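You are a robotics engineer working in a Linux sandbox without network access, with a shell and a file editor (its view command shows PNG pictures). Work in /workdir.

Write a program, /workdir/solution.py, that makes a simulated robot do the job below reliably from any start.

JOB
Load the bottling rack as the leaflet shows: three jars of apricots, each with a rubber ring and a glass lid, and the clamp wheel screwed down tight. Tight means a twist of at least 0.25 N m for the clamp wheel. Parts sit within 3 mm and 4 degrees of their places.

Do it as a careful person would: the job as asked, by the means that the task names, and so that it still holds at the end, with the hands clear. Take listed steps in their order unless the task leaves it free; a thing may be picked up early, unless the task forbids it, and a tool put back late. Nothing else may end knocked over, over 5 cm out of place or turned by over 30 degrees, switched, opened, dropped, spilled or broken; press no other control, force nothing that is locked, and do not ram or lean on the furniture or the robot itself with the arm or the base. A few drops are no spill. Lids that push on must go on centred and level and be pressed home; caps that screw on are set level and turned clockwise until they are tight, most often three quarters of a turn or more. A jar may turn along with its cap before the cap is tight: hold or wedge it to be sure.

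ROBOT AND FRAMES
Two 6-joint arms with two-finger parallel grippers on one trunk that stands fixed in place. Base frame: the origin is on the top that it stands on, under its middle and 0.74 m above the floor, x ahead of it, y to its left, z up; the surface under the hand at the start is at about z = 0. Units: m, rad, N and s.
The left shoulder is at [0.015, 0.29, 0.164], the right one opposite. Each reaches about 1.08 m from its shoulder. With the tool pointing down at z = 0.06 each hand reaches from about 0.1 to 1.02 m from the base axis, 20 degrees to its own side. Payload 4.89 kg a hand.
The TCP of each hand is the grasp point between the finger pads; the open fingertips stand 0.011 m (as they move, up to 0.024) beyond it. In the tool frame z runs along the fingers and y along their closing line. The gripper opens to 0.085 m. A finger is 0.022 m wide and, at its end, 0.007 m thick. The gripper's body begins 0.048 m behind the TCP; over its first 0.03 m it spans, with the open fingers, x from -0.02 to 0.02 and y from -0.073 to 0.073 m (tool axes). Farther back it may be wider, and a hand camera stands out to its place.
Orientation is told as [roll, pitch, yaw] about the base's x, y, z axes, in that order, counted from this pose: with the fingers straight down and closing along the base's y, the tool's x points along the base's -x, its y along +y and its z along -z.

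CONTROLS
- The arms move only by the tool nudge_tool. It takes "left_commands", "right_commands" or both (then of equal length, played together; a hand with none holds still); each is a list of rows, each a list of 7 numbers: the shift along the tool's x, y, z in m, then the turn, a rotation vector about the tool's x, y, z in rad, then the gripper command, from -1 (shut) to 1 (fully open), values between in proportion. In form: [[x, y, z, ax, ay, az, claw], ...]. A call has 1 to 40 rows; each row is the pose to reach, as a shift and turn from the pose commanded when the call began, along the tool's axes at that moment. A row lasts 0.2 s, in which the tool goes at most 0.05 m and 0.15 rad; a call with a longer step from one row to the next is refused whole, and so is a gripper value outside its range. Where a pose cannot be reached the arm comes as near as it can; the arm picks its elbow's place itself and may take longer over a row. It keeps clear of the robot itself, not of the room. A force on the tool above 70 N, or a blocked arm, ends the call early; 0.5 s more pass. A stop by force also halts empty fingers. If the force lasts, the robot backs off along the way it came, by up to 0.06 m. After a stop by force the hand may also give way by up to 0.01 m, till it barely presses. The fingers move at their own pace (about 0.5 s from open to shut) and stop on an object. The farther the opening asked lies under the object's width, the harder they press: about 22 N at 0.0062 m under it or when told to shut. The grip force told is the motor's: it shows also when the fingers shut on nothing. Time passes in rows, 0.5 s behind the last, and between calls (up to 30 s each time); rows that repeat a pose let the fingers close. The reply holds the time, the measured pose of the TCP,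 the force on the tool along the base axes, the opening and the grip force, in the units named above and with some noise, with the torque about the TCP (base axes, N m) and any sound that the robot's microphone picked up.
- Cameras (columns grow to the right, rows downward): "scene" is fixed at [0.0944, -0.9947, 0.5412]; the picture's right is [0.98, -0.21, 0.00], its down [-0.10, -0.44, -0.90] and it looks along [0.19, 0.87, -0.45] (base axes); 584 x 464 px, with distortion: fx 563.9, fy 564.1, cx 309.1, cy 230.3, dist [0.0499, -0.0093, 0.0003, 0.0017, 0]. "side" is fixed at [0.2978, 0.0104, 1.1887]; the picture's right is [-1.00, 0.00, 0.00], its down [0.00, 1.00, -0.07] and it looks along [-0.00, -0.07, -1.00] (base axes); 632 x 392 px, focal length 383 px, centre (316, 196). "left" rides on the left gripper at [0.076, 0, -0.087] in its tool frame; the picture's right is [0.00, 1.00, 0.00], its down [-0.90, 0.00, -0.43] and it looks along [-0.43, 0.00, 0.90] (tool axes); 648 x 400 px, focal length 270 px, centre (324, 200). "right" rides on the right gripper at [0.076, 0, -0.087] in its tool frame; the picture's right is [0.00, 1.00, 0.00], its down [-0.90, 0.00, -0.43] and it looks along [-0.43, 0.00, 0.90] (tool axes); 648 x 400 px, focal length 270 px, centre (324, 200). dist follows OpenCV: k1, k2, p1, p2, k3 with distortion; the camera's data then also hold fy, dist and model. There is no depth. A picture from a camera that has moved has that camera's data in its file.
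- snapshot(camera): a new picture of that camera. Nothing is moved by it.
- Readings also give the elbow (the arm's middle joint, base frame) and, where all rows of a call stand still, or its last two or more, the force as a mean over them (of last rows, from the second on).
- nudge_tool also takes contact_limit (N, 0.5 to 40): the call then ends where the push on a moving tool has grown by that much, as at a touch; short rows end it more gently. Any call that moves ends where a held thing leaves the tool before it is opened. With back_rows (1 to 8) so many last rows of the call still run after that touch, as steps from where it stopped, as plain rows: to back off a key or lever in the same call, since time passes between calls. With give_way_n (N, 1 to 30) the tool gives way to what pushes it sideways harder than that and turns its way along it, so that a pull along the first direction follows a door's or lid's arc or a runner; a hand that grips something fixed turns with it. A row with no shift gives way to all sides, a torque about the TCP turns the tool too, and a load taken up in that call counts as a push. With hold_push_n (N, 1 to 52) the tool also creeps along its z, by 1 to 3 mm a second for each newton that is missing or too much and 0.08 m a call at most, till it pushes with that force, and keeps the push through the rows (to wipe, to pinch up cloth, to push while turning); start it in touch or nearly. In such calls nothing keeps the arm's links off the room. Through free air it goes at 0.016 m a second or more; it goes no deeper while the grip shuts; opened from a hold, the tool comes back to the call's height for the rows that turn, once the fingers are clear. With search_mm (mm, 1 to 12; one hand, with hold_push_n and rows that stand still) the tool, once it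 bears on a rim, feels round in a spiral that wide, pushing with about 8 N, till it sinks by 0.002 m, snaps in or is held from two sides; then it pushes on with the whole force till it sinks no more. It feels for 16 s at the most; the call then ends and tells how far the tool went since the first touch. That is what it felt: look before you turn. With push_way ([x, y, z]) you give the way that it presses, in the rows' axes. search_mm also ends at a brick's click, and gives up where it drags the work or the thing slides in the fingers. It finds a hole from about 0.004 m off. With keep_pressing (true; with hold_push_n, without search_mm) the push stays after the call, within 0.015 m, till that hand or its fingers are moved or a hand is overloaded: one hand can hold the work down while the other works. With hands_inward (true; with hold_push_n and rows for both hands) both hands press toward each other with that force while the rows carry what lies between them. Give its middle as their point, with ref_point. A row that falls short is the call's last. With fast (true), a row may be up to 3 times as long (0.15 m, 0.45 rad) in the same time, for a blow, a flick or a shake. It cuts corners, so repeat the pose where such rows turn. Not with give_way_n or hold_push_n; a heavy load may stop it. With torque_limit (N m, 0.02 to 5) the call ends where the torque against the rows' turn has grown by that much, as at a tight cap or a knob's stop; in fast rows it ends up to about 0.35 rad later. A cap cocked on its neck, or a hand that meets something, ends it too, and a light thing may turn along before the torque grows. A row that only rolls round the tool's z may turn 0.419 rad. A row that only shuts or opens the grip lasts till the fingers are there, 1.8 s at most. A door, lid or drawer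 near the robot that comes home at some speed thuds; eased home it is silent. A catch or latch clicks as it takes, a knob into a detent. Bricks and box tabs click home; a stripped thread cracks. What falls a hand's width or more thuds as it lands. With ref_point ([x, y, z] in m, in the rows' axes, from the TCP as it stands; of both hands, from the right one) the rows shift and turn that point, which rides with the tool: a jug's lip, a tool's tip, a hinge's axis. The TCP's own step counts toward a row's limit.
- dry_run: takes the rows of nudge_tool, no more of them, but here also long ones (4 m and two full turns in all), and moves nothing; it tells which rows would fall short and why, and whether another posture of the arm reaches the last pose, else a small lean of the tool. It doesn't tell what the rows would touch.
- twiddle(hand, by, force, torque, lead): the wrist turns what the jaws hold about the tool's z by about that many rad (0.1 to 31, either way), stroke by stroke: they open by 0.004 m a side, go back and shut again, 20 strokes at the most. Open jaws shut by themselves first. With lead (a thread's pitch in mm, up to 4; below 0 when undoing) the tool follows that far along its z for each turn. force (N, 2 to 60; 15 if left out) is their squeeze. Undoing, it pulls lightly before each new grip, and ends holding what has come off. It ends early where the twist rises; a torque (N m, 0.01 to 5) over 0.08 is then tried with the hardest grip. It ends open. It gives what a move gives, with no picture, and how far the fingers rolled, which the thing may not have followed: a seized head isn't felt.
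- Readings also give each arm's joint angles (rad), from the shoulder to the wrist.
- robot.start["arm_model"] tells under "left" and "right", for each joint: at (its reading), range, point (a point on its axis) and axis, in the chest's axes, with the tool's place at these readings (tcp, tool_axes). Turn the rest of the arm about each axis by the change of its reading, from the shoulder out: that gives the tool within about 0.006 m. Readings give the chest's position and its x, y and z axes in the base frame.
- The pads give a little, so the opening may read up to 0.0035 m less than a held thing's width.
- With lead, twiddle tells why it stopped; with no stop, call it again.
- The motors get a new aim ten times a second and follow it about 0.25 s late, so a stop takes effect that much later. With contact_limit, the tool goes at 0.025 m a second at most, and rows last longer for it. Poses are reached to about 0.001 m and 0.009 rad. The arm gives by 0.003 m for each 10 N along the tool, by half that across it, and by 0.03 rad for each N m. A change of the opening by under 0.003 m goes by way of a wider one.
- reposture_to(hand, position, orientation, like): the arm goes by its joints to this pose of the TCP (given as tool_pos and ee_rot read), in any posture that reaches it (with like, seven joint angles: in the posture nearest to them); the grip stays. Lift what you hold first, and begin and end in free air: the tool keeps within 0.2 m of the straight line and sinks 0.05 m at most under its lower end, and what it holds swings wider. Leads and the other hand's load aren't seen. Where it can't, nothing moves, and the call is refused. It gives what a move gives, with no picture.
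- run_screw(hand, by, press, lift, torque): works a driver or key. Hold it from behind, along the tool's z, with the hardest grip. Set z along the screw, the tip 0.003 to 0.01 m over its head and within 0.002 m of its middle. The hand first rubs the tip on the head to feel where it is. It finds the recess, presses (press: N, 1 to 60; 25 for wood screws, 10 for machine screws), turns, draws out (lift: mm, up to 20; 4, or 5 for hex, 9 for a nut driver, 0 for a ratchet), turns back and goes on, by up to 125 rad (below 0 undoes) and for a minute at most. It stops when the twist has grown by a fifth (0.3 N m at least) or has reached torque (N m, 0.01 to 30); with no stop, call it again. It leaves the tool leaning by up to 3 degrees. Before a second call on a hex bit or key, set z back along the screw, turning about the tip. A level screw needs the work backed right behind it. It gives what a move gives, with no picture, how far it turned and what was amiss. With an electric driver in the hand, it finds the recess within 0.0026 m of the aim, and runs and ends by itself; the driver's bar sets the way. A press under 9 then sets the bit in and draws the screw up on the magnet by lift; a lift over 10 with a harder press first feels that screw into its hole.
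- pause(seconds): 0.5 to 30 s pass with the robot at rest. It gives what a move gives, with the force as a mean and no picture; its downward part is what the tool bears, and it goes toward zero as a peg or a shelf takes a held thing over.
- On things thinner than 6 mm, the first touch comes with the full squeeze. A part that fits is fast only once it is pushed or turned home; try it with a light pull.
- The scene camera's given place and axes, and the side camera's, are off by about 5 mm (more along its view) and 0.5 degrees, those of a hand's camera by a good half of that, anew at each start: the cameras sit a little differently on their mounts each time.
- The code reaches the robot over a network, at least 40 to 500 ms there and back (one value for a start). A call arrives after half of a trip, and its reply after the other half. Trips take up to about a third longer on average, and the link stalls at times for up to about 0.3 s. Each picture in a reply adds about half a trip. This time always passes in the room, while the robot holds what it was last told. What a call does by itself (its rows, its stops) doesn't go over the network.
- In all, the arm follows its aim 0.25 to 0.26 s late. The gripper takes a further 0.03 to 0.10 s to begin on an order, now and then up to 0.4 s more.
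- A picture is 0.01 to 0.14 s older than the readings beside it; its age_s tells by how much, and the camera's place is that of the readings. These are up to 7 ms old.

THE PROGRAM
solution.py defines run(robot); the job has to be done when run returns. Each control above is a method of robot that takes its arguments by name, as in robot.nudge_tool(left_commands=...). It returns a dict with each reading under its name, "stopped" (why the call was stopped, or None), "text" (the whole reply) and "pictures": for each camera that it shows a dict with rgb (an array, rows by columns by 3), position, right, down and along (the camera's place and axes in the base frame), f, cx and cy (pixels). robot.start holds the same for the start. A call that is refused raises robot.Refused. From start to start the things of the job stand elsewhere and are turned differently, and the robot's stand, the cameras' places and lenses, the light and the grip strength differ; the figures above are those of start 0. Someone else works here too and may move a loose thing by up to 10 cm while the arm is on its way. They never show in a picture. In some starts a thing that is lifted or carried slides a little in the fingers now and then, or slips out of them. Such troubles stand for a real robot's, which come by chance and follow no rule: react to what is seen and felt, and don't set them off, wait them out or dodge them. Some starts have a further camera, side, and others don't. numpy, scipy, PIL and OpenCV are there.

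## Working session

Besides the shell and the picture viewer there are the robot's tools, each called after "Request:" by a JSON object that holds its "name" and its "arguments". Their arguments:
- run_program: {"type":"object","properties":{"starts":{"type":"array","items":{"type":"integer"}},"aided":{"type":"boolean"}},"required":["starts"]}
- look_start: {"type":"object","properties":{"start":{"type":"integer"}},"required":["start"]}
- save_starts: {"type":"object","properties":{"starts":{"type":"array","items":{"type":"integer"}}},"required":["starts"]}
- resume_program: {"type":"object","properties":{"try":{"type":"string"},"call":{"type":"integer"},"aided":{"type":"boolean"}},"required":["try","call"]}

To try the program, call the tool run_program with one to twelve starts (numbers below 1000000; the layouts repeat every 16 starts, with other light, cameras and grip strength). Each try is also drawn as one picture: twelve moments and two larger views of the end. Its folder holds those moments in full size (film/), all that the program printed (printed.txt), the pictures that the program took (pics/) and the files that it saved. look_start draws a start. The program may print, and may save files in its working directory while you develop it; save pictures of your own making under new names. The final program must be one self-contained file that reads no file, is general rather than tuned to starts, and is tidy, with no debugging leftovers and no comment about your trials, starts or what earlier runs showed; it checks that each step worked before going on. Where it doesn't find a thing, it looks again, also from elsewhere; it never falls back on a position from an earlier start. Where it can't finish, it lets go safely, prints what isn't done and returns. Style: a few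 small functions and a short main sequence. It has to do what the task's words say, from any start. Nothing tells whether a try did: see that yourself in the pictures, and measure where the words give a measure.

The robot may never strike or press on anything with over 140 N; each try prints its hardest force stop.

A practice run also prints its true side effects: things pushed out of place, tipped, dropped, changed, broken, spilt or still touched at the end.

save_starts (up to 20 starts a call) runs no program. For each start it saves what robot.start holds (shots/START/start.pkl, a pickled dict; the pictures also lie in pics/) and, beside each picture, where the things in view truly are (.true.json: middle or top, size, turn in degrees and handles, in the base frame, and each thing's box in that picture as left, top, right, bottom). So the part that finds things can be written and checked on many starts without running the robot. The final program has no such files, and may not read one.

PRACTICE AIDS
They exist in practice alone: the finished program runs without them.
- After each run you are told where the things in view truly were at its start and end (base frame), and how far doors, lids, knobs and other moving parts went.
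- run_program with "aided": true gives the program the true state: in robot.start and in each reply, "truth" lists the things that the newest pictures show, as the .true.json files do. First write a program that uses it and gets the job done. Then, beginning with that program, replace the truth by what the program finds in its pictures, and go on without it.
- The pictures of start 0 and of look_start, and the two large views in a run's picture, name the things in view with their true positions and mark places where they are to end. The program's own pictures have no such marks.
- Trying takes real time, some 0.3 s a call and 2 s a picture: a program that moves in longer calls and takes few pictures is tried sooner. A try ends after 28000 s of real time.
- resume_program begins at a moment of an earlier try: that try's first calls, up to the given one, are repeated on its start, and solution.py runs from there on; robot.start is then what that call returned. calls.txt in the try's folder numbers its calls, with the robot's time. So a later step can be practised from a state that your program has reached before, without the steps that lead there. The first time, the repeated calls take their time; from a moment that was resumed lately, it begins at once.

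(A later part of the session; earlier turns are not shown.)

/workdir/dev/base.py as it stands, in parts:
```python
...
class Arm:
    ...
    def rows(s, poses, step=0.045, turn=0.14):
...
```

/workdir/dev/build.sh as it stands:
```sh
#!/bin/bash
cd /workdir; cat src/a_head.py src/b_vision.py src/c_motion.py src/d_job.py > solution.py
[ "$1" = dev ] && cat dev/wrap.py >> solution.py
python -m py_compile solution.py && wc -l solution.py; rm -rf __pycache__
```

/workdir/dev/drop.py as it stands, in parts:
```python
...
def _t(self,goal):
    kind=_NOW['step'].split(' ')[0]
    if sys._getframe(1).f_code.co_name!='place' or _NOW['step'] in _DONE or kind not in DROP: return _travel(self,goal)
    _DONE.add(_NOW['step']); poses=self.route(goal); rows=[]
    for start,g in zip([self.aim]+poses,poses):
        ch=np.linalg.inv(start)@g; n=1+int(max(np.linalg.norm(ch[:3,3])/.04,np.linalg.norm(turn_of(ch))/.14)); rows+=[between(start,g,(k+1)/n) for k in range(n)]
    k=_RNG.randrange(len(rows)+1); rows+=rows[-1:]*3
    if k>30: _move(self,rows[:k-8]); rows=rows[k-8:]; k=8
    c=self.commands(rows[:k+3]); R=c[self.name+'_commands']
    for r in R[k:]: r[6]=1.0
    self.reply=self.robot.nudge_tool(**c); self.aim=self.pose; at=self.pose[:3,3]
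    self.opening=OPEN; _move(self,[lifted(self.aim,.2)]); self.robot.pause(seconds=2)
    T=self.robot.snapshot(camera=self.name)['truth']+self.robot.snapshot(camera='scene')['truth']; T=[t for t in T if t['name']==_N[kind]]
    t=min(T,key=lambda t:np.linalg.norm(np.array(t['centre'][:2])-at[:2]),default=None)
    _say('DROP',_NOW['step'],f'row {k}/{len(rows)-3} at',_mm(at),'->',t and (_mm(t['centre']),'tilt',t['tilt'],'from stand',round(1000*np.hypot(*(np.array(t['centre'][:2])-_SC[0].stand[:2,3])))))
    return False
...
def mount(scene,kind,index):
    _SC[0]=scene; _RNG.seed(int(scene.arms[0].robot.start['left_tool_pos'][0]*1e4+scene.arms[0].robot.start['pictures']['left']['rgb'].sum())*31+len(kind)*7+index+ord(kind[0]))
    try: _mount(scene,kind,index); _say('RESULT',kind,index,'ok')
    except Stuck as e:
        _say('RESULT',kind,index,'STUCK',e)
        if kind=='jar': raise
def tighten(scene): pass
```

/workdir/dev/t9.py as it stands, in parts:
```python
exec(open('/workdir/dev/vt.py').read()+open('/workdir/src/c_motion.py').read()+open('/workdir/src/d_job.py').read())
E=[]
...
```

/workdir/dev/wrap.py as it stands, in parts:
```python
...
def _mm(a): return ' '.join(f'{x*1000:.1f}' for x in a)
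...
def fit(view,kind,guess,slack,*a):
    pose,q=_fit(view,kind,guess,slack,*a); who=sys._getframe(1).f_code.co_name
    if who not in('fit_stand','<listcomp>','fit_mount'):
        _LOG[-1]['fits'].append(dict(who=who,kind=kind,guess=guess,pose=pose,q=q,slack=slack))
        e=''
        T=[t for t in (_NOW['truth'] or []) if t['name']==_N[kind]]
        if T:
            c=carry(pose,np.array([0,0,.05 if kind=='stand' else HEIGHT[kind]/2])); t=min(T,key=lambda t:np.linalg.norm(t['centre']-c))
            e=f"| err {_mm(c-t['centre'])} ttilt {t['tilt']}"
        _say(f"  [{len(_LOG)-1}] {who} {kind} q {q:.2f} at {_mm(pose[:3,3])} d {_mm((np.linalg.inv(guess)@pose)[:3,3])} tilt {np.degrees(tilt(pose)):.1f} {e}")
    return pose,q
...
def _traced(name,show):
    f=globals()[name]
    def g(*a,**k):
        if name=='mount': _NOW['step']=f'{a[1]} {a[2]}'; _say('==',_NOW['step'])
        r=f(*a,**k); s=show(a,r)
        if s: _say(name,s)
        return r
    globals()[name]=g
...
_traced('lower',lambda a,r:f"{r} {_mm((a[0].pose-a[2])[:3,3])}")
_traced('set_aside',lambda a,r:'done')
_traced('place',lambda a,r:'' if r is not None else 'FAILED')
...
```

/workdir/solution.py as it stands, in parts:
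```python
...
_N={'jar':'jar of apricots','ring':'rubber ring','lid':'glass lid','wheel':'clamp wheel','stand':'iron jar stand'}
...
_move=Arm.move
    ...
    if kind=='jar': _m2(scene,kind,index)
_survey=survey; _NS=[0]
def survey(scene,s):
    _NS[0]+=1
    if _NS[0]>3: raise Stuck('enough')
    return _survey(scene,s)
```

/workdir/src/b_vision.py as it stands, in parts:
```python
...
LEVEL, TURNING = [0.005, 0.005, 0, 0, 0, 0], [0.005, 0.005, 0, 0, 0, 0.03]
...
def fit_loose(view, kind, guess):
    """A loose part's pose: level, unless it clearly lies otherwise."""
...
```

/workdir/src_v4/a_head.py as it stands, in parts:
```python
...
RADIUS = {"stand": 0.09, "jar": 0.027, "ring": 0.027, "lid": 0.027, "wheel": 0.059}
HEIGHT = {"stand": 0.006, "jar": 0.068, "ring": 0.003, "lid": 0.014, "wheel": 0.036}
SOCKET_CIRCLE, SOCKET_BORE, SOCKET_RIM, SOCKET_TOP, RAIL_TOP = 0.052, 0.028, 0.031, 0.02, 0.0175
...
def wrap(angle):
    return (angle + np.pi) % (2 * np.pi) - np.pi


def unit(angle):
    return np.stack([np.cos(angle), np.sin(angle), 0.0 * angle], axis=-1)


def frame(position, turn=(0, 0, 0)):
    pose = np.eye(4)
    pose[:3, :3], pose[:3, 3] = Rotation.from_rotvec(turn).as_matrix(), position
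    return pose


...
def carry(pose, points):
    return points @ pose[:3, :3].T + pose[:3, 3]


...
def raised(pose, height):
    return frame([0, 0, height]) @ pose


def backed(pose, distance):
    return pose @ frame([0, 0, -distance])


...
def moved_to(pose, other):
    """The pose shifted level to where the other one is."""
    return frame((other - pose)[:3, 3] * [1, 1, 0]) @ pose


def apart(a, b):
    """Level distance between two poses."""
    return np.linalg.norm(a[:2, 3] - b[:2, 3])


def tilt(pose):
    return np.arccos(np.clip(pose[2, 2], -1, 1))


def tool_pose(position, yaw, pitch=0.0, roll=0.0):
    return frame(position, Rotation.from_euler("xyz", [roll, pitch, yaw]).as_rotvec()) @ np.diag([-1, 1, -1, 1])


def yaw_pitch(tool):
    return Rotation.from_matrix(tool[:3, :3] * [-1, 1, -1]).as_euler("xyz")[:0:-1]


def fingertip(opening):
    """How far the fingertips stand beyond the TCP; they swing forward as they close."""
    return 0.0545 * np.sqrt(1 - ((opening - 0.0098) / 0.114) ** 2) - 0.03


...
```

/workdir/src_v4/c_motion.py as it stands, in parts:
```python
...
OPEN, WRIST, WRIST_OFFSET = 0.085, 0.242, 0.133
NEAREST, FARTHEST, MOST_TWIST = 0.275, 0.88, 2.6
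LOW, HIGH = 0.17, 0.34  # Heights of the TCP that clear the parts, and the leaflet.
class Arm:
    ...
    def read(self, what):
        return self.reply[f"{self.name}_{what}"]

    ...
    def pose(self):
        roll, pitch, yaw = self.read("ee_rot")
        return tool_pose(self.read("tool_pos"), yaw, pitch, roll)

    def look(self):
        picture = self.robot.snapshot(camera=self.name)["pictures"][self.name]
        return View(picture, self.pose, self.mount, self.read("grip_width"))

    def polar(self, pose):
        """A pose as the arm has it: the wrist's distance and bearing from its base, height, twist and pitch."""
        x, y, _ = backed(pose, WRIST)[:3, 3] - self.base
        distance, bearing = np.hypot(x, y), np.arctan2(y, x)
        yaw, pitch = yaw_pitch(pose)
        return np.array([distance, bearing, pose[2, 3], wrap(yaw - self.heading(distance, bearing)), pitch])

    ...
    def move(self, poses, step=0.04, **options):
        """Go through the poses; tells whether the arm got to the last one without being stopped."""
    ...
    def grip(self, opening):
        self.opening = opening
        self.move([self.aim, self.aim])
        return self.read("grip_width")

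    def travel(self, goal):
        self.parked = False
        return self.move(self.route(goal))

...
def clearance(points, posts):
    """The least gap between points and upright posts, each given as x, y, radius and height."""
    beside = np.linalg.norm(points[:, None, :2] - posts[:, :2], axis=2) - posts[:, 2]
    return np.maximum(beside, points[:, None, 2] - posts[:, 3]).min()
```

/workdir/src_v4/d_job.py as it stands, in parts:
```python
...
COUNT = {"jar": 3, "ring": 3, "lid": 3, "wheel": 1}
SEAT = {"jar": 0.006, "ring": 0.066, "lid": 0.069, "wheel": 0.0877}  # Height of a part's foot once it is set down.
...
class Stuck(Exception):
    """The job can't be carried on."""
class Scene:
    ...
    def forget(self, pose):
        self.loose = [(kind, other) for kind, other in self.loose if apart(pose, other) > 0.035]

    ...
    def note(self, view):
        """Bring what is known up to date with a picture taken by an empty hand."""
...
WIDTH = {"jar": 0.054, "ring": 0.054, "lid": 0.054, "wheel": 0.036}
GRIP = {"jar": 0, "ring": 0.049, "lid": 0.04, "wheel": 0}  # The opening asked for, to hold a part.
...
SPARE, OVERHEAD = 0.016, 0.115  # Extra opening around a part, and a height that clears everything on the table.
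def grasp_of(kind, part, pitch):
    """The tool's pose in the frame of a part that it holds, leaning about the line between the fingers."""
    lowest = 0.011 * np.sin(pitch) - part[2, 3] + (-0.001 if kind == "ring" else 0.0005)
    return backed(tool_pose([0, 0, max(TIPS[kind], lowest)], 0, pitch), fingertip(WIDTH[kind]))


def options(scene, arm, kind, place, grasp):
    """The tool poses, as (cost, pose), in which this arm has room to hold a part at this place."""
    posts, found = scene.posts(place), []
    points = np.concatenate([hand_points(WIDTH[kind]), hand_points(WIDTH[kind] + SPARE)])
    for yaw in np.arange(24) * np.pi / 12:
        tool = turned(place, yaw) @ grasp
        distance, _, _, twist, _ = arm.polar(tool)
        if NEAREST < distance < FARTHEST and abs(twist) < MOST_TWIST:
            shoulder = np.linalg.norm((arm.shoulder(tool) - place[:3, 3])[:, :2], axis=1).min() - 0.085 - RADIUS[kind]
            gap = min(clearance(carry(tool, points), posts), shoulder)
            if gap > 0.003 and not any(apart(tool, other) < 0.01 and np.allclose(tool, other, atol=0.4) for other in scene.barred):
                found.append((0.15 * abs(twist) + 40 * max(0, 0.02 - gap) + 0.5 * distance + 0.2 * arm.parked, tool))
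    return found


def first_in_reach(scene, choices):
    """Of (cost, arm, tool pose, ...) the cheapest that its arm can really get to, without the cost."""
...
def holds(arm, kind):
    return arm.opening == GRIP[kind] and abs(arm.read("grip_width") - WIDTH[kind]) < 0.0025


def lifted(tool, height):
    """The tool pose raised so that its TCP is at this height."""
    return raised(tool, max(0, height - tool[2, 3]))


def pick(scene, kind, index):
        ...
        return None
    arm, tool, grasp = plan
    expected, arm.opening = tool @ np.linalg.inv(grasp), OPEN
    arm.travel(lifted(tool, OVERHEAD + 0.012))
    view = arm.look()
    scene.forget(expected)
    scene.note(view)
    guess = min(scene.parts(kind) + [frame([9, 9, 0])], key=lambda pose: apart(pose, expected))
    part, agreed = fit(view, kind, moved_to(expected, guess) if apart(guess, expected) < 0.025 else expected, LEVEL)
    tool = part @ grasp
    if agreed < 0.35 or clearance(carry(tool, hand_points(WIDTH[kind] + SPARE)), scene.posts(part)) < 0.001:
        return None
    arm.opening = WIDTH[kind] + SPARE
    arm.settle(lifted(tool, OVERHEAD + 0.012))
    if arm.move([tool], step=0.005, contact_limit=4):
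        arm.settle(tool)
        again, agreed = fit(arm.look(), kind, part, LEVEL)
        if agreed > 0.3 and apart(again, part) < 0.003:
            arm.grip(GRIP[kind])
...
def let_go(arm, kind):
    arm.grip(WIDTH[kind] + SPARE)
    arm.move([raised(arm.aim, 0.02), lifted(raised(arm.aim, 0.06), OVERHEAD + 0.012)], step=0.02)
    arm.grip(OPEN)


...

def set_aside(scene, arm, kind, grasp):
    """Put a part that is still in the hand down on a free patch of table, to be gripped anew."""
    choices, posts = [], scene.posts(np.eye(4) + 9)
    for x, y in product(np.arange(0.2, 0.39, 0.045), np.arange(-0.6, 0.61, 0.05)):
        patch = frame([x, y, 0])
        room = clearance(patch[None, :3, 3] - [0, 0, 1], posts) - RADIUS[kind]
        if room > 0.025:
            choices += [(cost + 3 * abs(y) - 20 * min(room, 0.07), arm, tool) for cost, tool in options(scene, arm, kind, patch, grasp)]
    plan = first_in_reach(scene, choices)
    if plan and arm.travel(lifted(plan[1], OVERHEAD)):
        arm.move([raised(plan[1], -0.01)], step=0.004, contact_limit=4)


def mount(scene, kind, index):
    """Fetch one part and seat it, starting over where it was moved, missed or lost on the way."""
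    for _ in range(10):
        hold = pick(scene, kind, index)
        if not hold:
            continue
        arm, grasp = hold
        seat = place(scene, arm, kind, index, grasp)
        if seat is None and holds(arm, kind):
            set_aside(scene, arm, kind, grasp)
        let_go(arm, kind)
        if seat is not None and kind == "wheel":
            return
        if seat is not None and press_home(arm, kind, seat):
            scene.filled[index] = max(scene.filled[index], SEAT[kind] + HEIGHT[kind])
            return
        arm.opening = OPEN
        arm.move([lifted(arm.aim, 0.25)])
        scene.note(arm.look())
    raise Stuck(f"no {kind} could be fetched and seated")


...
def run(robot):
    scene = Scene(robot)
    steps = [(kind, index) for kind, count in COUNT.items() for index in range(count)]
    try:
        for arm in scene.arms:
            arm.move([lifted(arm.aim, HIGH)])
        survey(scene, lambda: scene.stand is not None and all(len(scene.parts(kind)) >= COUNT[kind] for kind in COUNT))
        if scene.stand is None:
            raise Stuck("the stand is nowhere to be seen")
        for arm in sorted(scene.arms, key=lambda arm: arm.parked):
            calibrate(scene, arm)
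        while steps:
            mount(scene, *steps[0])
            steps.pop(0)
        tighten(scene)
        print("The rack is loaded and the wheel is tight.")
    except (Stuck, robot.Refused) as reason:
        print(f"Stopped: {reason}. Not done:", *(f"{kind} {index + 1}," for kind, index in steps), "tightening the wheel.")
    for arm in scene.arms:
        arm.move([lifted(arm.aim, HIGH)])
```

View /workdir/dev/m.png

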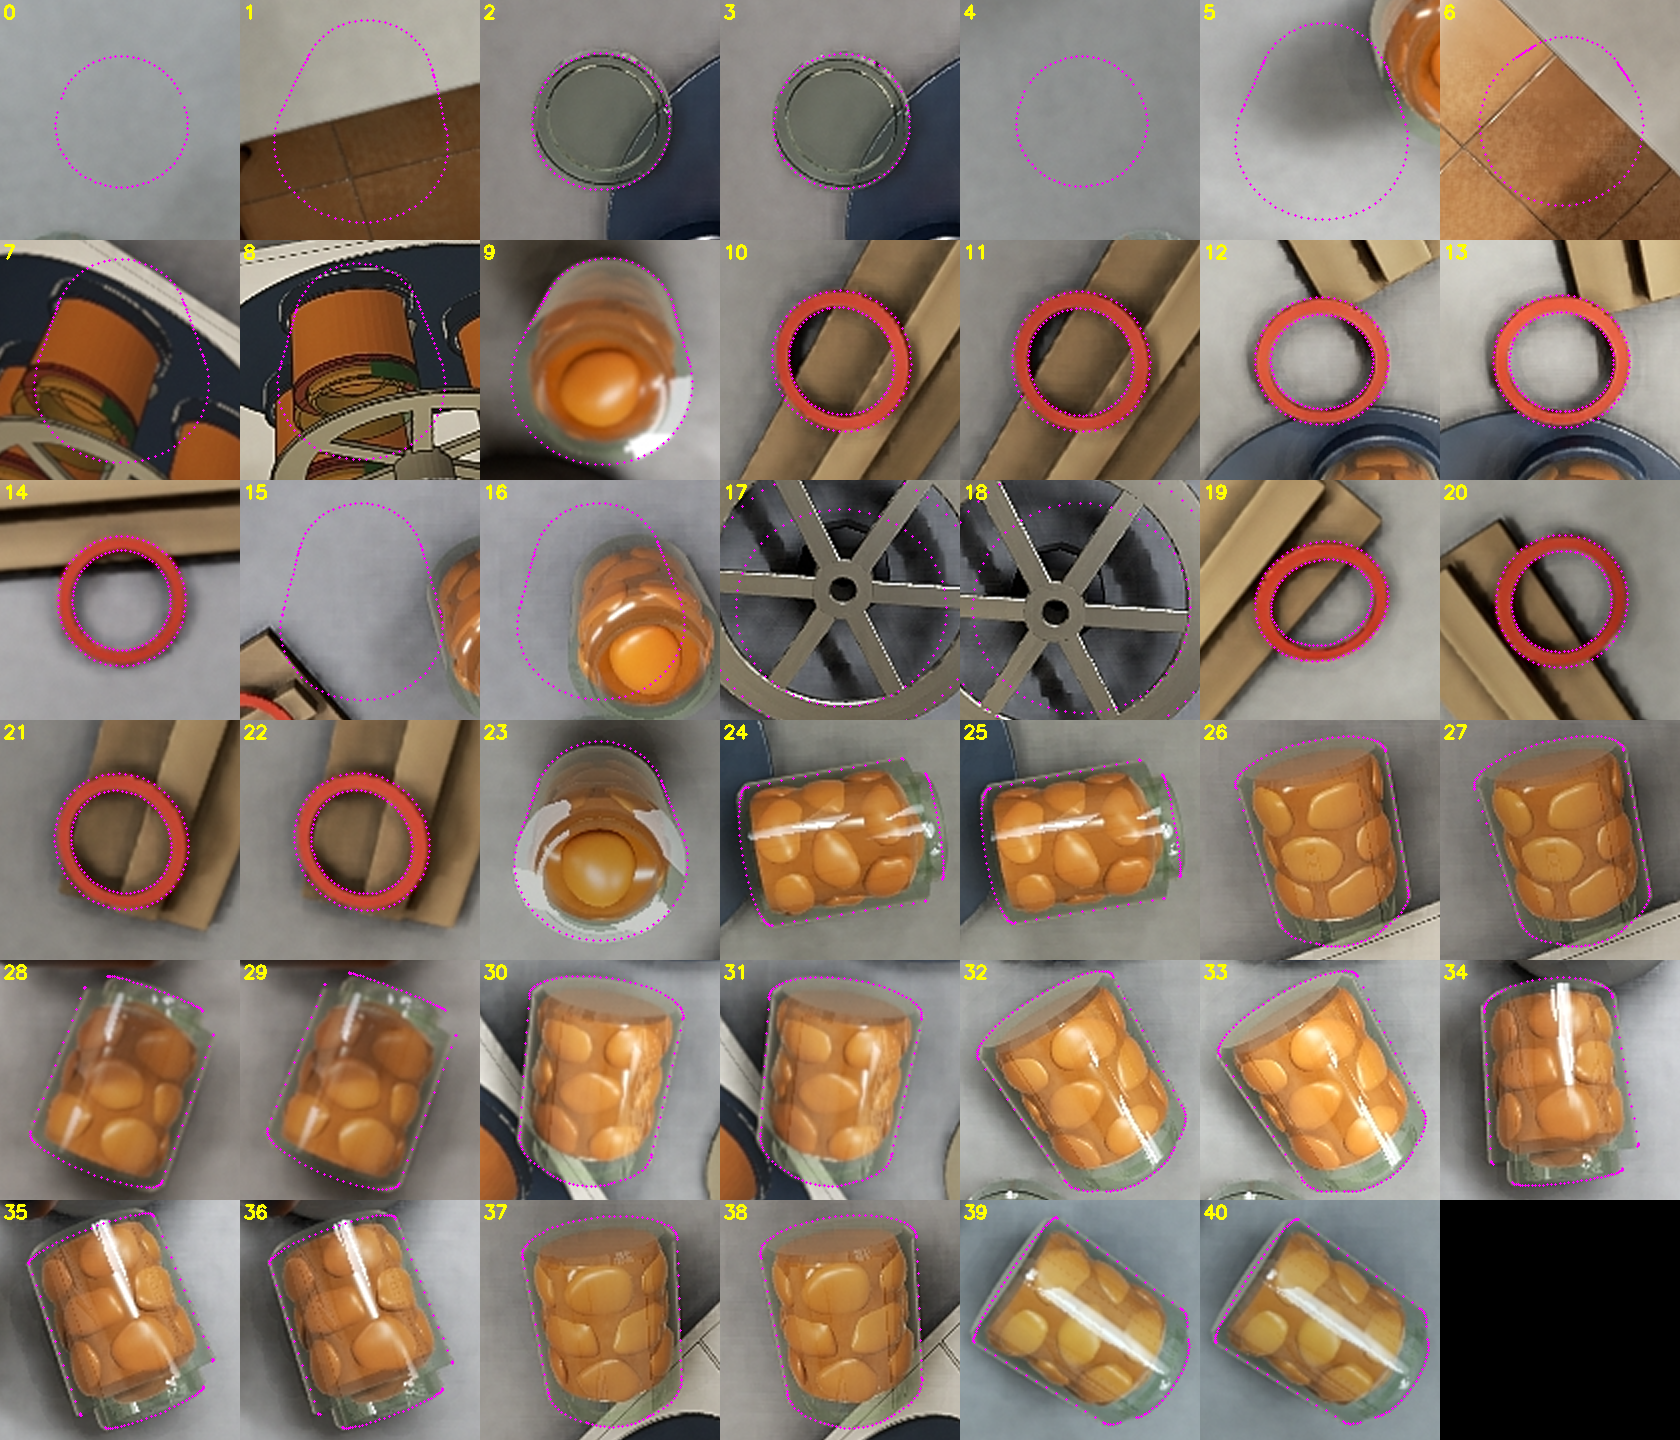

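```bash
cd /workdir; python - <<'E'
p='src/d_job.py'; s=open(p).read()
def rep(a,b):
    global s
    assert s.count(a)==1,a
    s=s.replace(a,b)
rep('''        distance, _, _, twist, _ = arm.polar(tool)
        if NEAREST < distance < FARTHEST and abs(twist) < MOST_TWIST:
''','''        distance, _, height, twist, pitch = arm.polar(tool)
        forearm = height + WRIST * np.cos(pitch) + 0.1 * np.sin(pitch) * np.cos(twist)  # Height of its lower end.
        if NEAREST < distance < FARTHEST and abs(twist) < MOST_TWIST and forearm > 0.14:
''')
rep('''    part, agreed = fit(view, kind, moved_to(expected, guess) if apart(guess, expected) < 0.025 else expected, LEVEL)
    tool = part @ grasp
''','''    part, agreed = fit_loose(view, kind, moved_to(expected, guess) if apart(guess, expected) < 0.025 else expected)
    if tilt(part) > 0.01:
        set_right(scene, kind, part)
        return None
    tool = part @ grasp
''')
a=s.index('def set_aside'); b=s.index('def mount')
s=s[:a]+'''def put_down(arm):
    arm.move([raised(arm.aim, -arm.aim[2, 3])], step=0.004, contact_limit=4)


def set_aside(scene, arm, kind, grasp):
    """Put a part that is still in the hand down on a free patch of table, to be gripped anew."""
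    choices, posts = [], scene.posts(np.eye(4) + 9)
    for x, y in product(np.arange(0.2, 0.39, 0.045), np.arange(-0.6, 0.61, 0.05)):
        patch = frame([x, y, 0])
        room = clearance(patch[None, :3, 3] - [0, 0, 1], posts) - RADIUS[kind]
        if room > 0.025:
            choices += [(cost + 3 * abs(y) - 20 * min(room, 0.07), arm, tool)
                        for cost, tool in options(scene, arm, kind, patch, grasp) if backed(tool, WRIST)[0, 3] < 0.42]
    plan = first_in_reach(scene, choices)
    if not plan or arm.travel(lifted(plan[1], OVERHEAD)):
        put_down(arm)


def set_right(scene, kind, part):
    """Take a part that lies on its side or leans on something by its level diameter, and set it down level.

    A jar is stood up by tipping the hand nearly level, which needs the hand's camera on the side of the neck.
    """
    axis, middle = part[:3, 2], carry(part, np.array([0, 0, HEIGHT[kind] / 2]))
    downhill = np.arctan2(axis[1], axis[0])
    above = frame([*(middle + 0.005 * unit(downhill))[:2], RAIL_TOP + 0.004], [0, 0, downhill])
    tips = backed(tool_pose([0, 0, 0], 0), fingertip(WIDTH[kind]))
    plan = first_in_reach(scene, [(cost - 2 * tool[:3, 0] @ axis, arm, tool) for arm in scene.arms
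                                  for cost, tool in options(scene, arm, kind, above, tips) if abs(tool[:3, 1] @ axis) < 0.05])
    if not plan:
        return
    arm, tool = plan
    level, arm.opening = raised(tool, middle[2] - above[2, 3]), WIDTH[kind] + SPARE
    arm.travel(lifted(tool, OVERHEAD))
    arm.move([raised(level, -0.005 - 0.005 * tilt(part))], step=0.005, contact_limit=4)
    if arm.pose[2, 3] < level[2, 3]:
        arm.grip(GRIP[kind])
    if holds(arm, kind):
        scene.forget(above)
        arm.move([raised(level, 0.03)], step=0.01)
        set_aside(scene, arm, kind, grasp_of(kind, np.eye(4), 1.25 if tool[:3, 0] @ axis > 0.8 else 0))
    else:
        scene.barred.append(tool)
    let_go(arm, kind)
    look_around(scene, arm)


def look_around(scene, arm):
    arm.move([tool_pose(lifted(arm.aim, 0.25)[:3, 3], yaw_pitch(arm.aim)[0], min(yaw_pitch(arm.aim)[1], 0.8))])
    scene.note(arm.look())


'''+s[b:]
rep('''        arm.opening = OPEN
        arm.move([lifted(arm.aim, 0.25)])
        scene.note(arm.look())
    raise Stuck(f"no''','''        arm.opening = OPEN
        look_around(scene, arm)
    raise Stuck(f"no''')
rep('''    for arm in scene.arms:
        arm.move([lifted(arm.aim, HIGH)])
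''' if False else '''"tightening the wheel.")
    for arm in scene.arms:
''','''"tightening the wheel.")
    for arm in scene.arms:
        if any(holds(arm, kind) for kind in COUNT):
            put_down(arm)
            arm.grip(OPEN)
''')
open(p,'w').write(s)
p='dev/wrap.py'; s=open(p).read()
rep("if who not in('fit_stand','<listcomp>','fit_mount'):","if who not in('fit_stand','<listcomp>','fit_mount') and not(who=='fit_loose' and slack is not LEVEL) and not (who=='fit_held'):")
rep("_traced('set_aside'","""_traced('fit_loose',lambda a,r:tilt(r[0])>.01 and f"FALLEN q {r[1]:.2f} tilt {np.degrees(tilt(r[0])):.0f} axis {np.round(r[0][:2,2],2)}")
_traced('fit_held',lambda a,r:f"[{len(_LOG)-1}] q {r[1]:.2f} d {_mm((np.linalg.inv(a[2])@r[0])[:3,3])} tilt {np.degrees(tilt(r[0])):.1f}")
_traced('first_in_reach',lambda a,r:sys._getframe(2).f_code.co_name in('set_right','set_aside') and f"{sys._getframe(2).f_code.co_name} of {len(a[1])}: "+(r and f"{r[0].name} {np.round(r[0].polar(r[1]),2)} at {_mm(r[1][:3,3])}" or 'NONE'))
_traced('set_right',lambda a,r:'done')
_traced('set_aside'""")
open(p,'w').write(s)
E
python -V; grep -n "DROP jar" runs/020_start{42,46,49,43}/trace.txt | cut -c1-60; sed -n 1,3p runs/020_start46/calls.txt; wc -l runs/020_start46/calls.txt
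```

```text
Python 3.13.15
runs/020_start42/trace.txt:11:  103 DROP jar 0 row 11/18 at 
runs/020_start46/trace.txt:12:  107 DROP jar 0 row 11/15 at 
runs/020_start49/trace.txt:12:   98 DROP jar 0 row 11/15 at 
runs/020_start49/trace.txt:34:  172 DROP jar 1 row 14/16 at 
runs/020_start43/trace.txt:21:  136 DROP jar 0 row 15/16 at 
1 1.1 s nudge_tool
2 2.3 s nudge_tool
3 7.2 s nudge_tool
90 runs/020_start46/calls.txt
```

```bash
cd /workdir; python - <<'E'
p='src/d_job.py'; s=open(p).read()
def rep(a,b):
    global s
    assert s.count(a)==1,a
    s=s.replace(a,b)
rep('''    arm.move([tool_pose(lifted(arm.aim, 0.25)[:3, 3], yaw_pitch(arm.aim)[0], min(yaw_pitch(arm.aim)[1], 0.8))])
''','''    arm.move([lifted(arm.aim, 0.25)])
''')
rep('''        put_down(arm)


def set_right''','''        put_down(arm)
        scene.loose.append((kind, moved_to(np.eye(4), arm.pose @ np.linalg.inv(grasp))))


def set_right''')
open(p,'w').write(s)
p='dev/drop.py'; s=open(p).read()
rep("k=_RNG.randrange(len(rows)+1);","k=int(_RNG.uniform(*DROP[kind])*(len(rows)+.99));")
rep("if k>30: _move(self,rows[:k-8]); rows=rows[k-8:]; k=8","if k>30:\n        if not _move(self,rows[:k-8]): return False\n        rows=rows[k-8:]; k=8")
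rep("T=[t for t in T if t['name']==_N[kind]]","T=[t for t in T if t['name']==_N[kind] and not(t['tilt']%180==0 and abs(t['centre'][2]-SEAT[kind]-HEIGHT[kind]/2)<.002)]")
rep("or kind not in DROP:","or kind not in DROP or len([d for d in _DONE if d.startswith(kind)])>=MOST.get(kind,3):")
rep("    _SC[0]=scene;","    if kind in SKIP: return\n    _SC[0]=scene;")
rep("        if kind=='jar': raise","        raise")
s+='''_survey=survey; _NS=[0]
def survey(scene,s):
    _NS[0]+=1
    if _NS[0]>5: raise Stuck('enough')
    return _survey(scene,s)
'''
open(p,'w').write(s)
E
dev/build.sh dev; cat dev/drop.py >> solution.py; cat >> solution.py <<'E'
DROP={"jar":(.6,1),"ring":(0,.1)}; MOST={"jar":1}; SKIP=("lid","wheel")
E
python -m py_compile solution.py; rm -rf __pycache__
```

```text
1035 solution.py
```

Request:
{"name": "run_program", "arguments": {"starts": [42,46,49,43,50,53], "aided": true}}

```text
start 42: the program ran to its end; ended at 577 s after 320 calls; force stops 0; side effects: none; picture: runs/021_start42/film.png
truly, at the start (base frame, m): iron jar stand middle [0.354, 0.018, 0.05], turned 109.0 degrees; jar of apricots middle [0.116, 0.19, 0.034], turned -146.0 degrees; rubber ring middle [0.261, -0.196, 0.019], turned -76.0 degrees; glass lid middle [0.411, -0.211, 0.007], turned 7.0 degrees; jar of apricots middle [0.263, 0.248, 0.034], turned 77.0 degrees; rubber ring middle [0.281, -0.279, 0.019], turned -76.0 degrees; glass lid middle [0.103, -0.26, 0.007], turned -38.0 degrees; jar of apricots middle [0.194, 0.379, 0.034], turned -27.0 degrees; rubber ring middle [0.301, -0.362, 0.019], turned -76.0 degrees; glass lid middle [0.498, -0.34, 0.007], turned 137.0 degrees; clamp wheel middle [0.47, 0.304, 0.018], turned -166.0 degrees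; leaflet middle [0.621, -0.011, 0.133], turned -84.0 degrees; ring rest middle [0.281, -0.279, 0.009], turned -76.0 degrees
truly, at the end (base frame, m): iron jar stand middle [0.354, 0.018, 0.05], turned 109.0 degrees; jar of apricots middle [0.393, -0.016, 0.04], turned -147.0 degrees; rubber ring middle [0.393, -0.015, 0.068], turned -177.0 degrees; glass lid middle [0.411, -0.211, 0.007], turned 7.0 degrees; jar of apricots middle [0.365, 0.07, 0.04], turned 80.0 degrees; rubber ring middle [0.364, 0.07, 0.068], turned 48.0 degrees; glass lid middle [0.103, -0.26, 0.007], turned -38.0 degrees; jar of apricots middle [0.304, 0.002, 0.04], turned 7.0 degrees; rubber ring middle [0.304, 0.001, 0.068], turned -161.0 degrees; glass lid middle [0.498, -0.34, 0.007], turned 137.0 degrees; clamp wheel middle [0.47, 0.304, 0.018], turned -166.0 degrees; leaflet middle [0.623, -0.01, 0.133], turned -84.0 degrees; ring rest middle [0.281, -0.279, 0.009], turned -76.0 degrees
The rack is loaded and the wheel is tight.

start 46: the program ran to its end; ended at 1128 s after 619 calls; force stops 0; side effects: none; picture: runs/021_start46/film.png
truly, at the start (base frame, m): iron jar stand middle [0.264, -0.018, 0.05], turned 5.0 degrees; jar of apricots middle [0.208, 0.22, 0.034], turned 139.0 degrees; rubber ring middle [0.234, -0.216, 0.019], turned -113.0 degrees; glass lid middle [0.43, -0.118, 0.007], turned 42.0 degrees; jar of apricots middle [0.301, 0.336, 0.034], turned 129.0 degrees; rubber ring middle [0.201, -0.295, 0.019], turned -113.0 degrees; glass lid middle [0.434, 0.117, 0.007], turned 39.0 degrees; jar of apricots middle [0.095, 0.295, 0.034], turned 173.0 degrees; rubber ring middle [0.168, -0.373, 0.019], turned -113.0 degrees; glass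 lid middle [0.347, -0.428, 0.007], turned -32.0 degrees; clamp wheel middle [0.49, 0.253, 0.018], turned -174.0 degrees; leaflet middle [0.635, -0.109, 0.133], turned -88.0 degrees
truly, at the end (base frame, m): iron jar stand middle [0.264, -0.018, 0.05], turned 5.0 degrees; jar of apricots middle [0.311, -0.04, 0.04], turned -113.0 degrees; rubber ring middle [0.311, -0.039, 0.068], turned -67.0 degrees; glass lid middle [0.43, -0.118, 0.007], turned 42.0 degrees; jar of apricots middle [0.261, 0.033, 0.04], turned 150.0 degrees; rubber ring middle [0.26, 0.033, 0.068], turned -166.0 degrees; glass lid middle [0.434, 0.117, 0.007], turned 39.0 degrees; jar of apricots middle [0.222, -0.048, 0.04], turned 148.0 degrees; rubber ring middle [0.169, -0.373, 0.019], turned -113.0 degrees; glass lid middle [0.347, -0.428, 0.007], turned -32.0 degrees; clamp wheel middle [0.49, 0.253, 0.018], turned -174.0 degrees
Stopped: enough. Not done: ring 3, lid 1, lid 2, lid 3, wheel 1, tightening the wheel.

start 49: the program ran to its end; ended at 309 s after 189 calls; force stops 0; side effects: none; picture: runs/021_start49/film.png
truly, at the start (base frame, m): iron jar stand middle [0.36, -0.026, 0.05], turned -88.0 degrees; jar of apricots middle [0.28, 0.123, 0.034], turned -118.0 degrees; rubber ring middle [0.177, -0.185, 0.019], turned -73.0 degrees; glass lid middle [0.437, -0.255, 0.007], turned 176.0 degrees; jar of apricots middle [0.165, 0.04, 0.034], turned 85.0 degrees; rubber ring middle [0.201, -0.266, 0.019], turned -73.0 degrees; glass lid middle [0.21, -0.069, 0.007], turned 163.0 degrees; jar of apricots middle [0.262, 0.333, 0.034], turned 74.0 degrees; rubber ring middle [0.225, -0.348, 0.019], turned -73.0 degrees; glass lid middle [0.333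, -0.206, 0.007], turned 162.0 degrees; clamp wheel middle [0.397, 0.286, 0.018], turned -163.0 degrees; leaflet middle [0.641, 0.065, 0.133], turned -95.0 degrees; ring rest middle [0.201, -0.266, 0.009], turned -73.0 degrees
truly, at the end (base frame, m): iron jar stand middle [0.36, -0.026, 0.05], turned -88.0 degrees; jar of apricots middle [0.411, -0.024, 0.04], turned -146.0 degrees; rubber ring middle [0.177, -0.185, 0.019], turned -73.0 degrees; glass lid middle [0.437, -0.255, 0.007], turned 176.0 degrees; jar of apricots middle [0.333, 0.017, 0.04], turned -117.0 degrees; rubber ring middle [0.201, -0.266, 0.019], turned -73.0 degrees; glass lid middle [0.21, -0.069, 0.007], turned 163.0 degrees; jar of apricots middle [0.262, 0.333, 0.034], turned 74.0 degrees; rubber ring middle [0.225, -0.348, 0.019], turned -73.0 degrees; glass lid middle [0.333, -0.206, 0.007], turned 162.0 degrees; clamp wheel middle [0.397, 0.286, 0.018], turned -163.0 degrees; leaflet middle [0.641, 0.065, 0.133], turned -95.0 degrees
Stopped: a jar stays cocked. Not done: jar 2, jar 3, ring 1, ring 2, ring 3, lid 1, lid 2, lid 3, wheel 1, tightening the wheel.

start 43: the program ran to its end; ended at 688 s after 365 calls; force stops 0; side effects: none; picture: runs/021_start43/film.png
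truly, at the start (base frame, m): iron jar stand middle [0.383, 0.055, 0.05], turned -80.0 degrees; jar of apricots middle [0.167, 0.004, 0.034], turned 80.0 degrees; rubber ring middle [0.183, -0.113, 0.019], turned -101.0 degrees; glass lid middle [0.455, -0.149, 0.007], turned 132.0 degrees; jar of apricots middle [0.277, 0.295, 0.034], turned -114.0 degrees; rubber ring middle [0.167, -0.196, 0.019], turned -101.0 degrees; glass lid middle [0.286, -0.261, 0.007], turned -84.0 degrees; jar of apricots middle [0.394, 0.396, 0.034], turned -21.0 degrees; rubber ring middle [0.151, -0.28, 0.019], turned -101.0 degrees; glass lid middle [0.514, -0.322, 0.007], turned 48.0 degrees; clamp wheel middle [0.178, 0.14, 0.018], turned 180.0 degrees; leaflet middle [0.631, 0.019, 0.133], turned -95.0 degrees
truly, at the end (base frame, m): iron jar stand middle [0.383, 0.055, 0.05], turned -80.0 degrees; jar of apricots middle [0.434, 0.065, 0.04], turned 114.0 degrees; rubber ring middle [0.435, 0.065, 0.068], turned -125.0 degrees; glass lid middle [0.457, -0.159, 0.007], turned 135.0 degrees; jar of apricots middle [0.365, 0.006, 0.04], turned 90.0 degrees; rubber ring middle [0.35, 0.095, 0.068], turned 65.0 degrees; glass lid middle [0.286, -0.261, 0.007], turned -84.0 degrees; jar of apricots middle [0.351, 0.095, 0.04], turned -42.0 degrees; rubber ring middle [0.365, 0.005, 0.068], turned 134.0 degrees; glass lid middle [0.514, -0.322, 0.007], turned 48.0 degrees; clamp wheel middle [0.178, 0.14, 0.018], turned 180.0 degrees; leaflet middle [0.643, 0.017, 0.133], turned -94.0 degrees; ring rest middle [0.167, -0.196, 0.009], turned -101.0 degrees
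The rack is loaded and the wheel is tight.

start 50: the program ran to its end; ended at 540 s after 334 calls; force stops 0; side effects: none; picture: runs/021_start50/film.png
truly, at the start (base frame, m): iron jar stand middle [0.304, -0.002, 0.05], turned -45.0 degrees; jar of apricots middle [0.281, 0.485, 0.034], turned -59.0 degrees; rubber ring middle [0.222, -0.207, 0.019], turned -93.0 degrees; glass lid middle [0.316, -0.402, 0.007], turned -129.0 degrees; jar of apricots middle [0.454, 0.333, 0.034], turned -151.0 degrees; rubber ring middle [0.218, -0.292, 0.019], turned -93.0 degrees; glass lid middle [0.416, -0.468, 0.007], turned 125.0 degrees; jar of apricots middle [0.402, 0.172, 0.034], turned -85.0 degrees; rubber ring middle [0.214, -0.377, 0.019], turned -93.0 degrees; glass lid middle [0.332, -0.287, 0.007], turned -131.0 degrees; clamp wheel middle [0.168, 0.234, 0.018], turned -127.0 degrees; leaflet middle [0.581, -0.009, 0.133], turned -99.0 degrees; ring rest middle [0.218, -0.292, 0.009], turned -93.0 degrees
truly, at the end (base frame, m): iron jar stand middle [0.304, -0.002, 0.05], turned -45.0 degrees; jar of apricots middle [0.318, -0.052, 0.04], turned -164.0 degrees; rubber ring middle [0.341, 0.034, 0.068], turned -1.0 degrees; glass lid middle [0.316, -0.402, 0.007], turned -129.0 degrees; jar of apricots middle [0.254, 0.012, 0.04], turned 44.0 degrees; rubber ring middle [0.254, 0.011, 0.068], turned 152.0 degrees; glass lid middle [0.416, -0.468, 0.007], turned 125.0 degrees; jar of apricots middle [0.34, 0.035, 0.04], turned 19.0 degrees; rubber ring middle [0.318, -0.052, 0.068], turned -23.0 degrees; glass lid middle [0.332, -0.287, 0.007], turned -131.0 degrees; clamp wheel middle [0.168, 0.234, 0.018], turned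 -127.0 degrees; leaflet middle [0.581, -0.009, 0.133], turned -99.0 degrees; ring rest middle [0.219, -0.292, 0.009], turned -93.0 degrees
The rack is loaded and the wheel is tight.

start 53: the program ran to its end; ended at 589 s after 276 calls; force stops 0; side effects: none; picture: runs/021_start53/film.png
truly, at the start (base frame, m): iron jar stand middle [0.305, 0.0, 0.05], turned -90.0 degrees; jar of apricots middle [0.187, 0.299, 0.034], turned -69.0 degrees; rubber ring middle [0.352, -0.206, 0.019], turned -68.0 degrees; glass lid middle [0.437, 0.05, 0.007], turned -89.0 degrees; jar of apricots middle [0.141, -0.002, 0.034], turned -83.0 degrees; rubber ring middle [0.384, -0.285, 0.019], turned -68.0 degrees; glass lid middle [0.205, -0.135, 0.007], turned 2.0 degrees; jar of apricots middle [0.475, 0.234, 0.034], turned 15.0 degrees; rubber ring middle [0.416, -0.364, 0.019], turned -68.0 degrees; glass lid middle [0.094, -0.232, 0.007], turned 58.0 degrees; clamp wheel middle [0.326, 0.226, 0.018], turned -95.0 degrees; leaflet middle [0.644, 0.014, 0.133], turned -90.0 degrees; ring rest middle [0.384, -0.285, 0.009], turned -68.0 degrees
truly, at the end (base frame, m): iron jar stand middle [0.305, 0.0, 0.05], turned -90.0 degrees; jar of apricots middle [0.279, 0.044, 0.04], turned -39.0 degrees; rubber ring middle [0.352, -0.206, 0.019], turned -68.0 degrees; glass lid middle [0.436, 0.05, 0.007], turned -89.0 degrees; jar of apricots middle [0.357, 0.0, 0.04], turned 37.0 degrees; rubber ring middle [0.384, -0.285, 0.019], turned -68.0 degrees; glass lid middle [0.205, -0.135, 0.007], turned 2.0 degrees; jar of apricots middle [0.344, 0.186, 0.03], turned -68.0 degrees; rubber ring middle [0.416, -0.364, 0.019], turned -68.0 degrees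; glass lid middle [0.094, -0.232, 0.007], turned 58.0 degrees; clamp wheel middle [0.326, 0.227, 0.018], turned -95.0 degrees
Stopped: enough. Not done: jar 3, ring 1, ring 2, ring 3, lid 1, lid 2, lid 3, wheel 1, tightening the wheel.
```

```bash
cd /workdir; for d in runs/021_*; do echo $d; grep -E 'DROP|RESULT.*STUCK|FALLEN|first_in_reach|set_right|FAILED' $d/trace.txt | awk '{k=$2 $3} k!=p{print} {p=k}' | cut -c1-130 | head -24; done
```

```text
runs/021_start42
  103 DROP jar 0 row 18/18 at 438.2 -24.9 166.7 -> ('463.0 -146.0 27.0', 'tilt', 90, 'from stand', 197)
  115 place FAILED
  126 fit_loose FALLEN q 0.79 tilt 96 axis [ 0.93 -0.35]
  126 first_in_reach set_right of 3: right [0.49 0.58 0.04 2.47 0.  ] at 470.6 -148.2 41.7
  145 first_in_reach set_aside of 140: right [0.62 1.45 0.03 0.6  1.25] at 195.0 -31.4 32.4
  164 set_right done
  164 pick FAILED
  334 DROP ring 0 row 0/23 at 259.5 -196.3 169.4 -> ('261.0 -195.0 19.0', 'tilt', 0, 'from stand', 232)
  342 place FAILED
  436 DROP ring 1 row 0/24 at 282.1 -279.2 170.0 -> ('285.0 -277.0 19.0', 'tilt', 0, 'from stand', 303)
  444 place FAILED
  520 DROP ring 2 row 0/18 at 300.8 -360.6 171.1 -> ('300.0 -361.0 19.0', 'tilt', 0, 'from stand', 383)
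  528 place FAILED
runs/021_start43
  132 DROP jar 0 row 13/16 at 476.9 41.9 165.5 -> ('427.0 -102.0 27.0', 'tilt', 90, 'from stand', 163)
  143 place FAILED
  241 fit_loose FALLEN q 0.68 tilt 96 axis [ 0.82 -0.57]
  256 first_in_reach set_right of 3: right [0.49 0.7  0.04 2.11 0.  ] at 432.5 -107.4 41.7
  276 first_in_reach set_aside of 180: right [0.51 1.27 0.03 1.09 1.25] at 325.4 -133.4 32.4
  293 set_right done
  293 pick FAILED
  425 DROP ring 0 row 0/16 at 185.8 -113.5 171.0 -> ('181.0 -113.0 19.0', 'tilt', 0, 'from stand', 262)
  434 place FAILED
  528 DROP ring 1 row 3/36 at 183.5 -168.9 169.4 -> ('167.0 -209.0 19.0', 'tilt', 0, 'from stand', 341)
  537 place FAILED
  622 DROP ring 2 row 1/16 at 150.5 -283.0 171.4 -> ('221.0 -308.0 2.0', 'tilt', 180, 'from stand', 397)
  630 place FAILED
runs/021_start46
  109 DROP jar 0 row 12/15 at 357.1 -31.9 164.9 -> ('436.0 41.0 27.0', 'tilt', 90, 'from stand', 182)
  120 place FAILED
  131 fit_loose FALLEN q 0.78 tilt 97 axis [0.47 0.87]
  146 first_in_reach set_right of 3: left [ 0.53 -0.77  0.04 -1.54  0.  ] at 439.6 48.4 41.7
  167 first_in_reach set_aside of 161: left [ 0.5  -0.77  0.03 -0.03  1.25] at 216.6 190.4 32.4
  187 set_right done
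  187 pick FAILED
  415 DROP ring 0 row 0/12 at 236.4 -214.3 169.4 -> ('236.0 -216.0 19.0', 'tilt', 0, 'from stand', 201)
  423 place FAILED
  493 DROP ring 1 row 2/33 at 208.9 -274.0 172.3 -> ('284.0 -301.0 2.0', 'tilt', 180, 'from stand', 284)
  501 place FAILED
  691 pick FAILED
 1122 RESULT ring 2 STUCK enough
runs/021_start49
   97 DROP jar 0 row 10/15 at 453.4 -2.5 169.7 -> ('448.0 104.0 34.0', 'tilt', 180, 'from stand', 157)
  106 place FAILED
  306 RESULT jar 1 STUCK a jar stays cocked
runs/021_start50
   95 DROP jar 0 row 9/9 at 374.7 64.9 166.1 -> ('445.0 106.0 27.0', 'tilt', 90, 'from stand', 177)
  104 place FAILED
  114 fit_loose FALLEN q 0.86 tilt 97 axis [0.85 0.52]
  129 first_in_reach set_right of 3: left [ 0.5  -0.67  0.04 -2.19  0.  ] at 451.1 109.9 41.7
  145   move set_right left at 450.7 111.7 28.9 off -0.4 1.8 -2.1 F [0.5, 0.1, 0.6] Tz 0.01 w 0.0704  
  148 first_in_reach set_aside of 120: left [ 0.53 -0.88  0.03 -0.68  1.25] at 340.0 231.4 32.4
  165 set_right done
  165 pick FAILED
  329 DROP ring 0 row 0/21 at 221.3 -205.9 169.9 -> ('223.0 -206.0 19.0', 'tilt', 0, 'from stand', 219)
  336 place FAILED
  399 DROP ring 1 row 0/26 at 219.1 -293.1 171.7 -> ('217.0 -294.0 19.0', 'tilt', 0, 'from stand', 305)
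  406 place FAILED
  471 pick FAILED
  487 DROP ring 2 row 0/15 at 214.0 -377.6 168.8 -> ('210.0 -372.0 19.0', 'tilt', 0, 'from stand', 382)
  494 place FAILED
runs/021_start53
  126 DROP jar 0 row 9/14 at 397.1 -21.3 170.4 -> ('344.0 186.0 30.0', 'tilt', 90, 'from stand', 190)
  136 place FAILED
  221 pick FAILED
  585 RESULT jar 2 STUCK enough
```

```bash
cd /workdir; awk '$1>=186 && $1<=400' runs/021_start53/trace.txt | grep -v ' move ' | cut -c1-200 | uniq -f1 | head -24; echo; awk '$1>=560' runs/021_start46/trace.txt | grep -v ' move ' | cut -c1-170 | uniq -f1 | head -22
```

```text
  194 feel_top -0.2
  194 RESULT jar 0 ok
  194 == jar 1
  206 plan_pick right [0.7  1.37 0.05 0.92 0.  ] at 202.6 269.5 46.2
  221   [18] fit_loose jar q 0.04 at 201.1 268.7 0.0 d 0.1 1.7 0.0 tilt 0.0 | err 14.1 -30.3 0.0 ttilt 0
  221 pick FAILED
  221 plan_pick right [0.73 1.4  0.05 0.09 0.  ] at 185.6 300.4 46.2
  227   [19] fit_loose jar q 0.83 at 187.4 299.0 0.0 d -3.0 -0.1 0.0 tilt 0.0 | err 0.4 -0.0 0.0 ttilt 0
  234   [20] pick jar q 0.63 at 187.2 299.2 0.0 d 0.2 0.2 0.0 tilt 0.0 | err 0.2 0.2 0.0 ttilt 0
  238 pick held -0.1 0.0 46.7 w 0.054
  242 fit_held [21] q 0.57 d -0.0 0.0 4.7 tilt 0.1
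  242   [21] find_seat stand q 0.66 at 305.2 -0.5 0.0 d 0.1 0.2 0.0 tilt 0.0 | err 0.2 -0.5 -0.0 ttilt 0
  252 lower True -0.7 0.3 4.8
  265 feel_top -0.2
  265 RESULT jar 1 ok
  265 == jar 2
  265 plan_pick NONE
  344 survey [('jar', [346, 187, 0]), ('lid', [96, -232, 0]), ('wheel', [328, 230, 0]), ('ring', [352, -206, 18]), ('lid', [204, -134, 0]), ('lid', [434, 48, 0]), ('ring', [416, -362, 18]), ('ring', [
  344 pick FAILED
  344 plan_pick NONE

  560 plan_pick NONE
  564   dry left [ 0.8  -1.44  0.03 -1.08  0.  ] 11 row 11: the arm would meet the other arm; short by 0.115 m and 0.0 rad; no 
  564   dry left [ 0.8  -1.44  0.03 -1.34  0.  ] 12 row 12: the arm would meet the other arm; short by 0.115 m and 0.0 rad; no 
  564 plan_pick NONE
  599   dry left [ 0.8  -1.44  0.03 -1.08  0.  ] 20 row 20: the arm would meet the other arm; short by 0.123 m and 0.0 rad; no 
  599   dry left [ 0.8  -1.44  0.03 -1.34  0.  ] 20 row 20: the arm would meet the other arm; short by 0.12 m and 0.0 rad; no c
  599 plan_pick NONE
  626   dry left [ 0.8  -1.43  0.03 -0.88  0.  ] 20 row 20: the arm would meet the other arm; short by 0.109 m and 0.0 rad; no 
  626   dry left [ 0.8  -1.43  0.03 -1.14  0.  ] 20 row 20: the arm would meet the other arm; short by 0.11 m and 0.0 rad; no c
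  626   dry left [ 0.8  -1.43  0.03 -1.41  0.  ] 20 row 20: the arm would meet the other arm; short by 0.107 m and 0.0 rad; no 
  626   dry left [ 0.72 -1.37  0.03  2.45  0.35] 20 row 20: the arm would meet the robot's body; short by 0.057 m and 0.0 rad; 
  626 plan_pick NONE
  644   dry left [ 0.8  -1.43  0.03 -0.88  0.  ] 20 row 20: the arm would meet the other arm; short by 0.109 m and 0.0 rad; no 
  644   dry left [ 0.8  -1.43  0.03 -1.14  0.  ] 20 row 20: the arm would meet the other arm; short by 0.11 m and 0.0 rad; no c
  644   dry left [ 0.8  -1.43  0.03 -1.41  0.  ] 20 row 20: the arm would meet the other arm; short by 0.107 m and 0.0 rad; no 
  644   dry left [ 0.72 -1.37  0.03  2.45  0.35] 20 row 20: the arm would meet the robot's body; short by 0.057 m and 0.0 rad; 
  644 plan_pick NONE
  660   dry left [ 0.8  -1.44  0.03 -1.19  0.  ] 20 row 20: the arm would meet the other arm; short by 0.117 m and 0.0 rad; no 
  660   dry left [ 0.8  -1.44  0.03 -0.93  0.  ] 20 row 20: the arm would meet the other arm; short by 0.12 m and 0.0 rad; no c
  660   dry left [ 0.8  -1.44  0.03 -1.45  0.  ] 20 row 20: the arm would meet the other arm; short by 0.119 m and 0.0 rad; no 
  660 plan_pick NONE
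  671   dry left [ 0.8  -1.44  0.03 -1.19  0.  ] 20 row 20: the arm would meet the other arm; short by 0.117 m and 0.0 rad; no 
```

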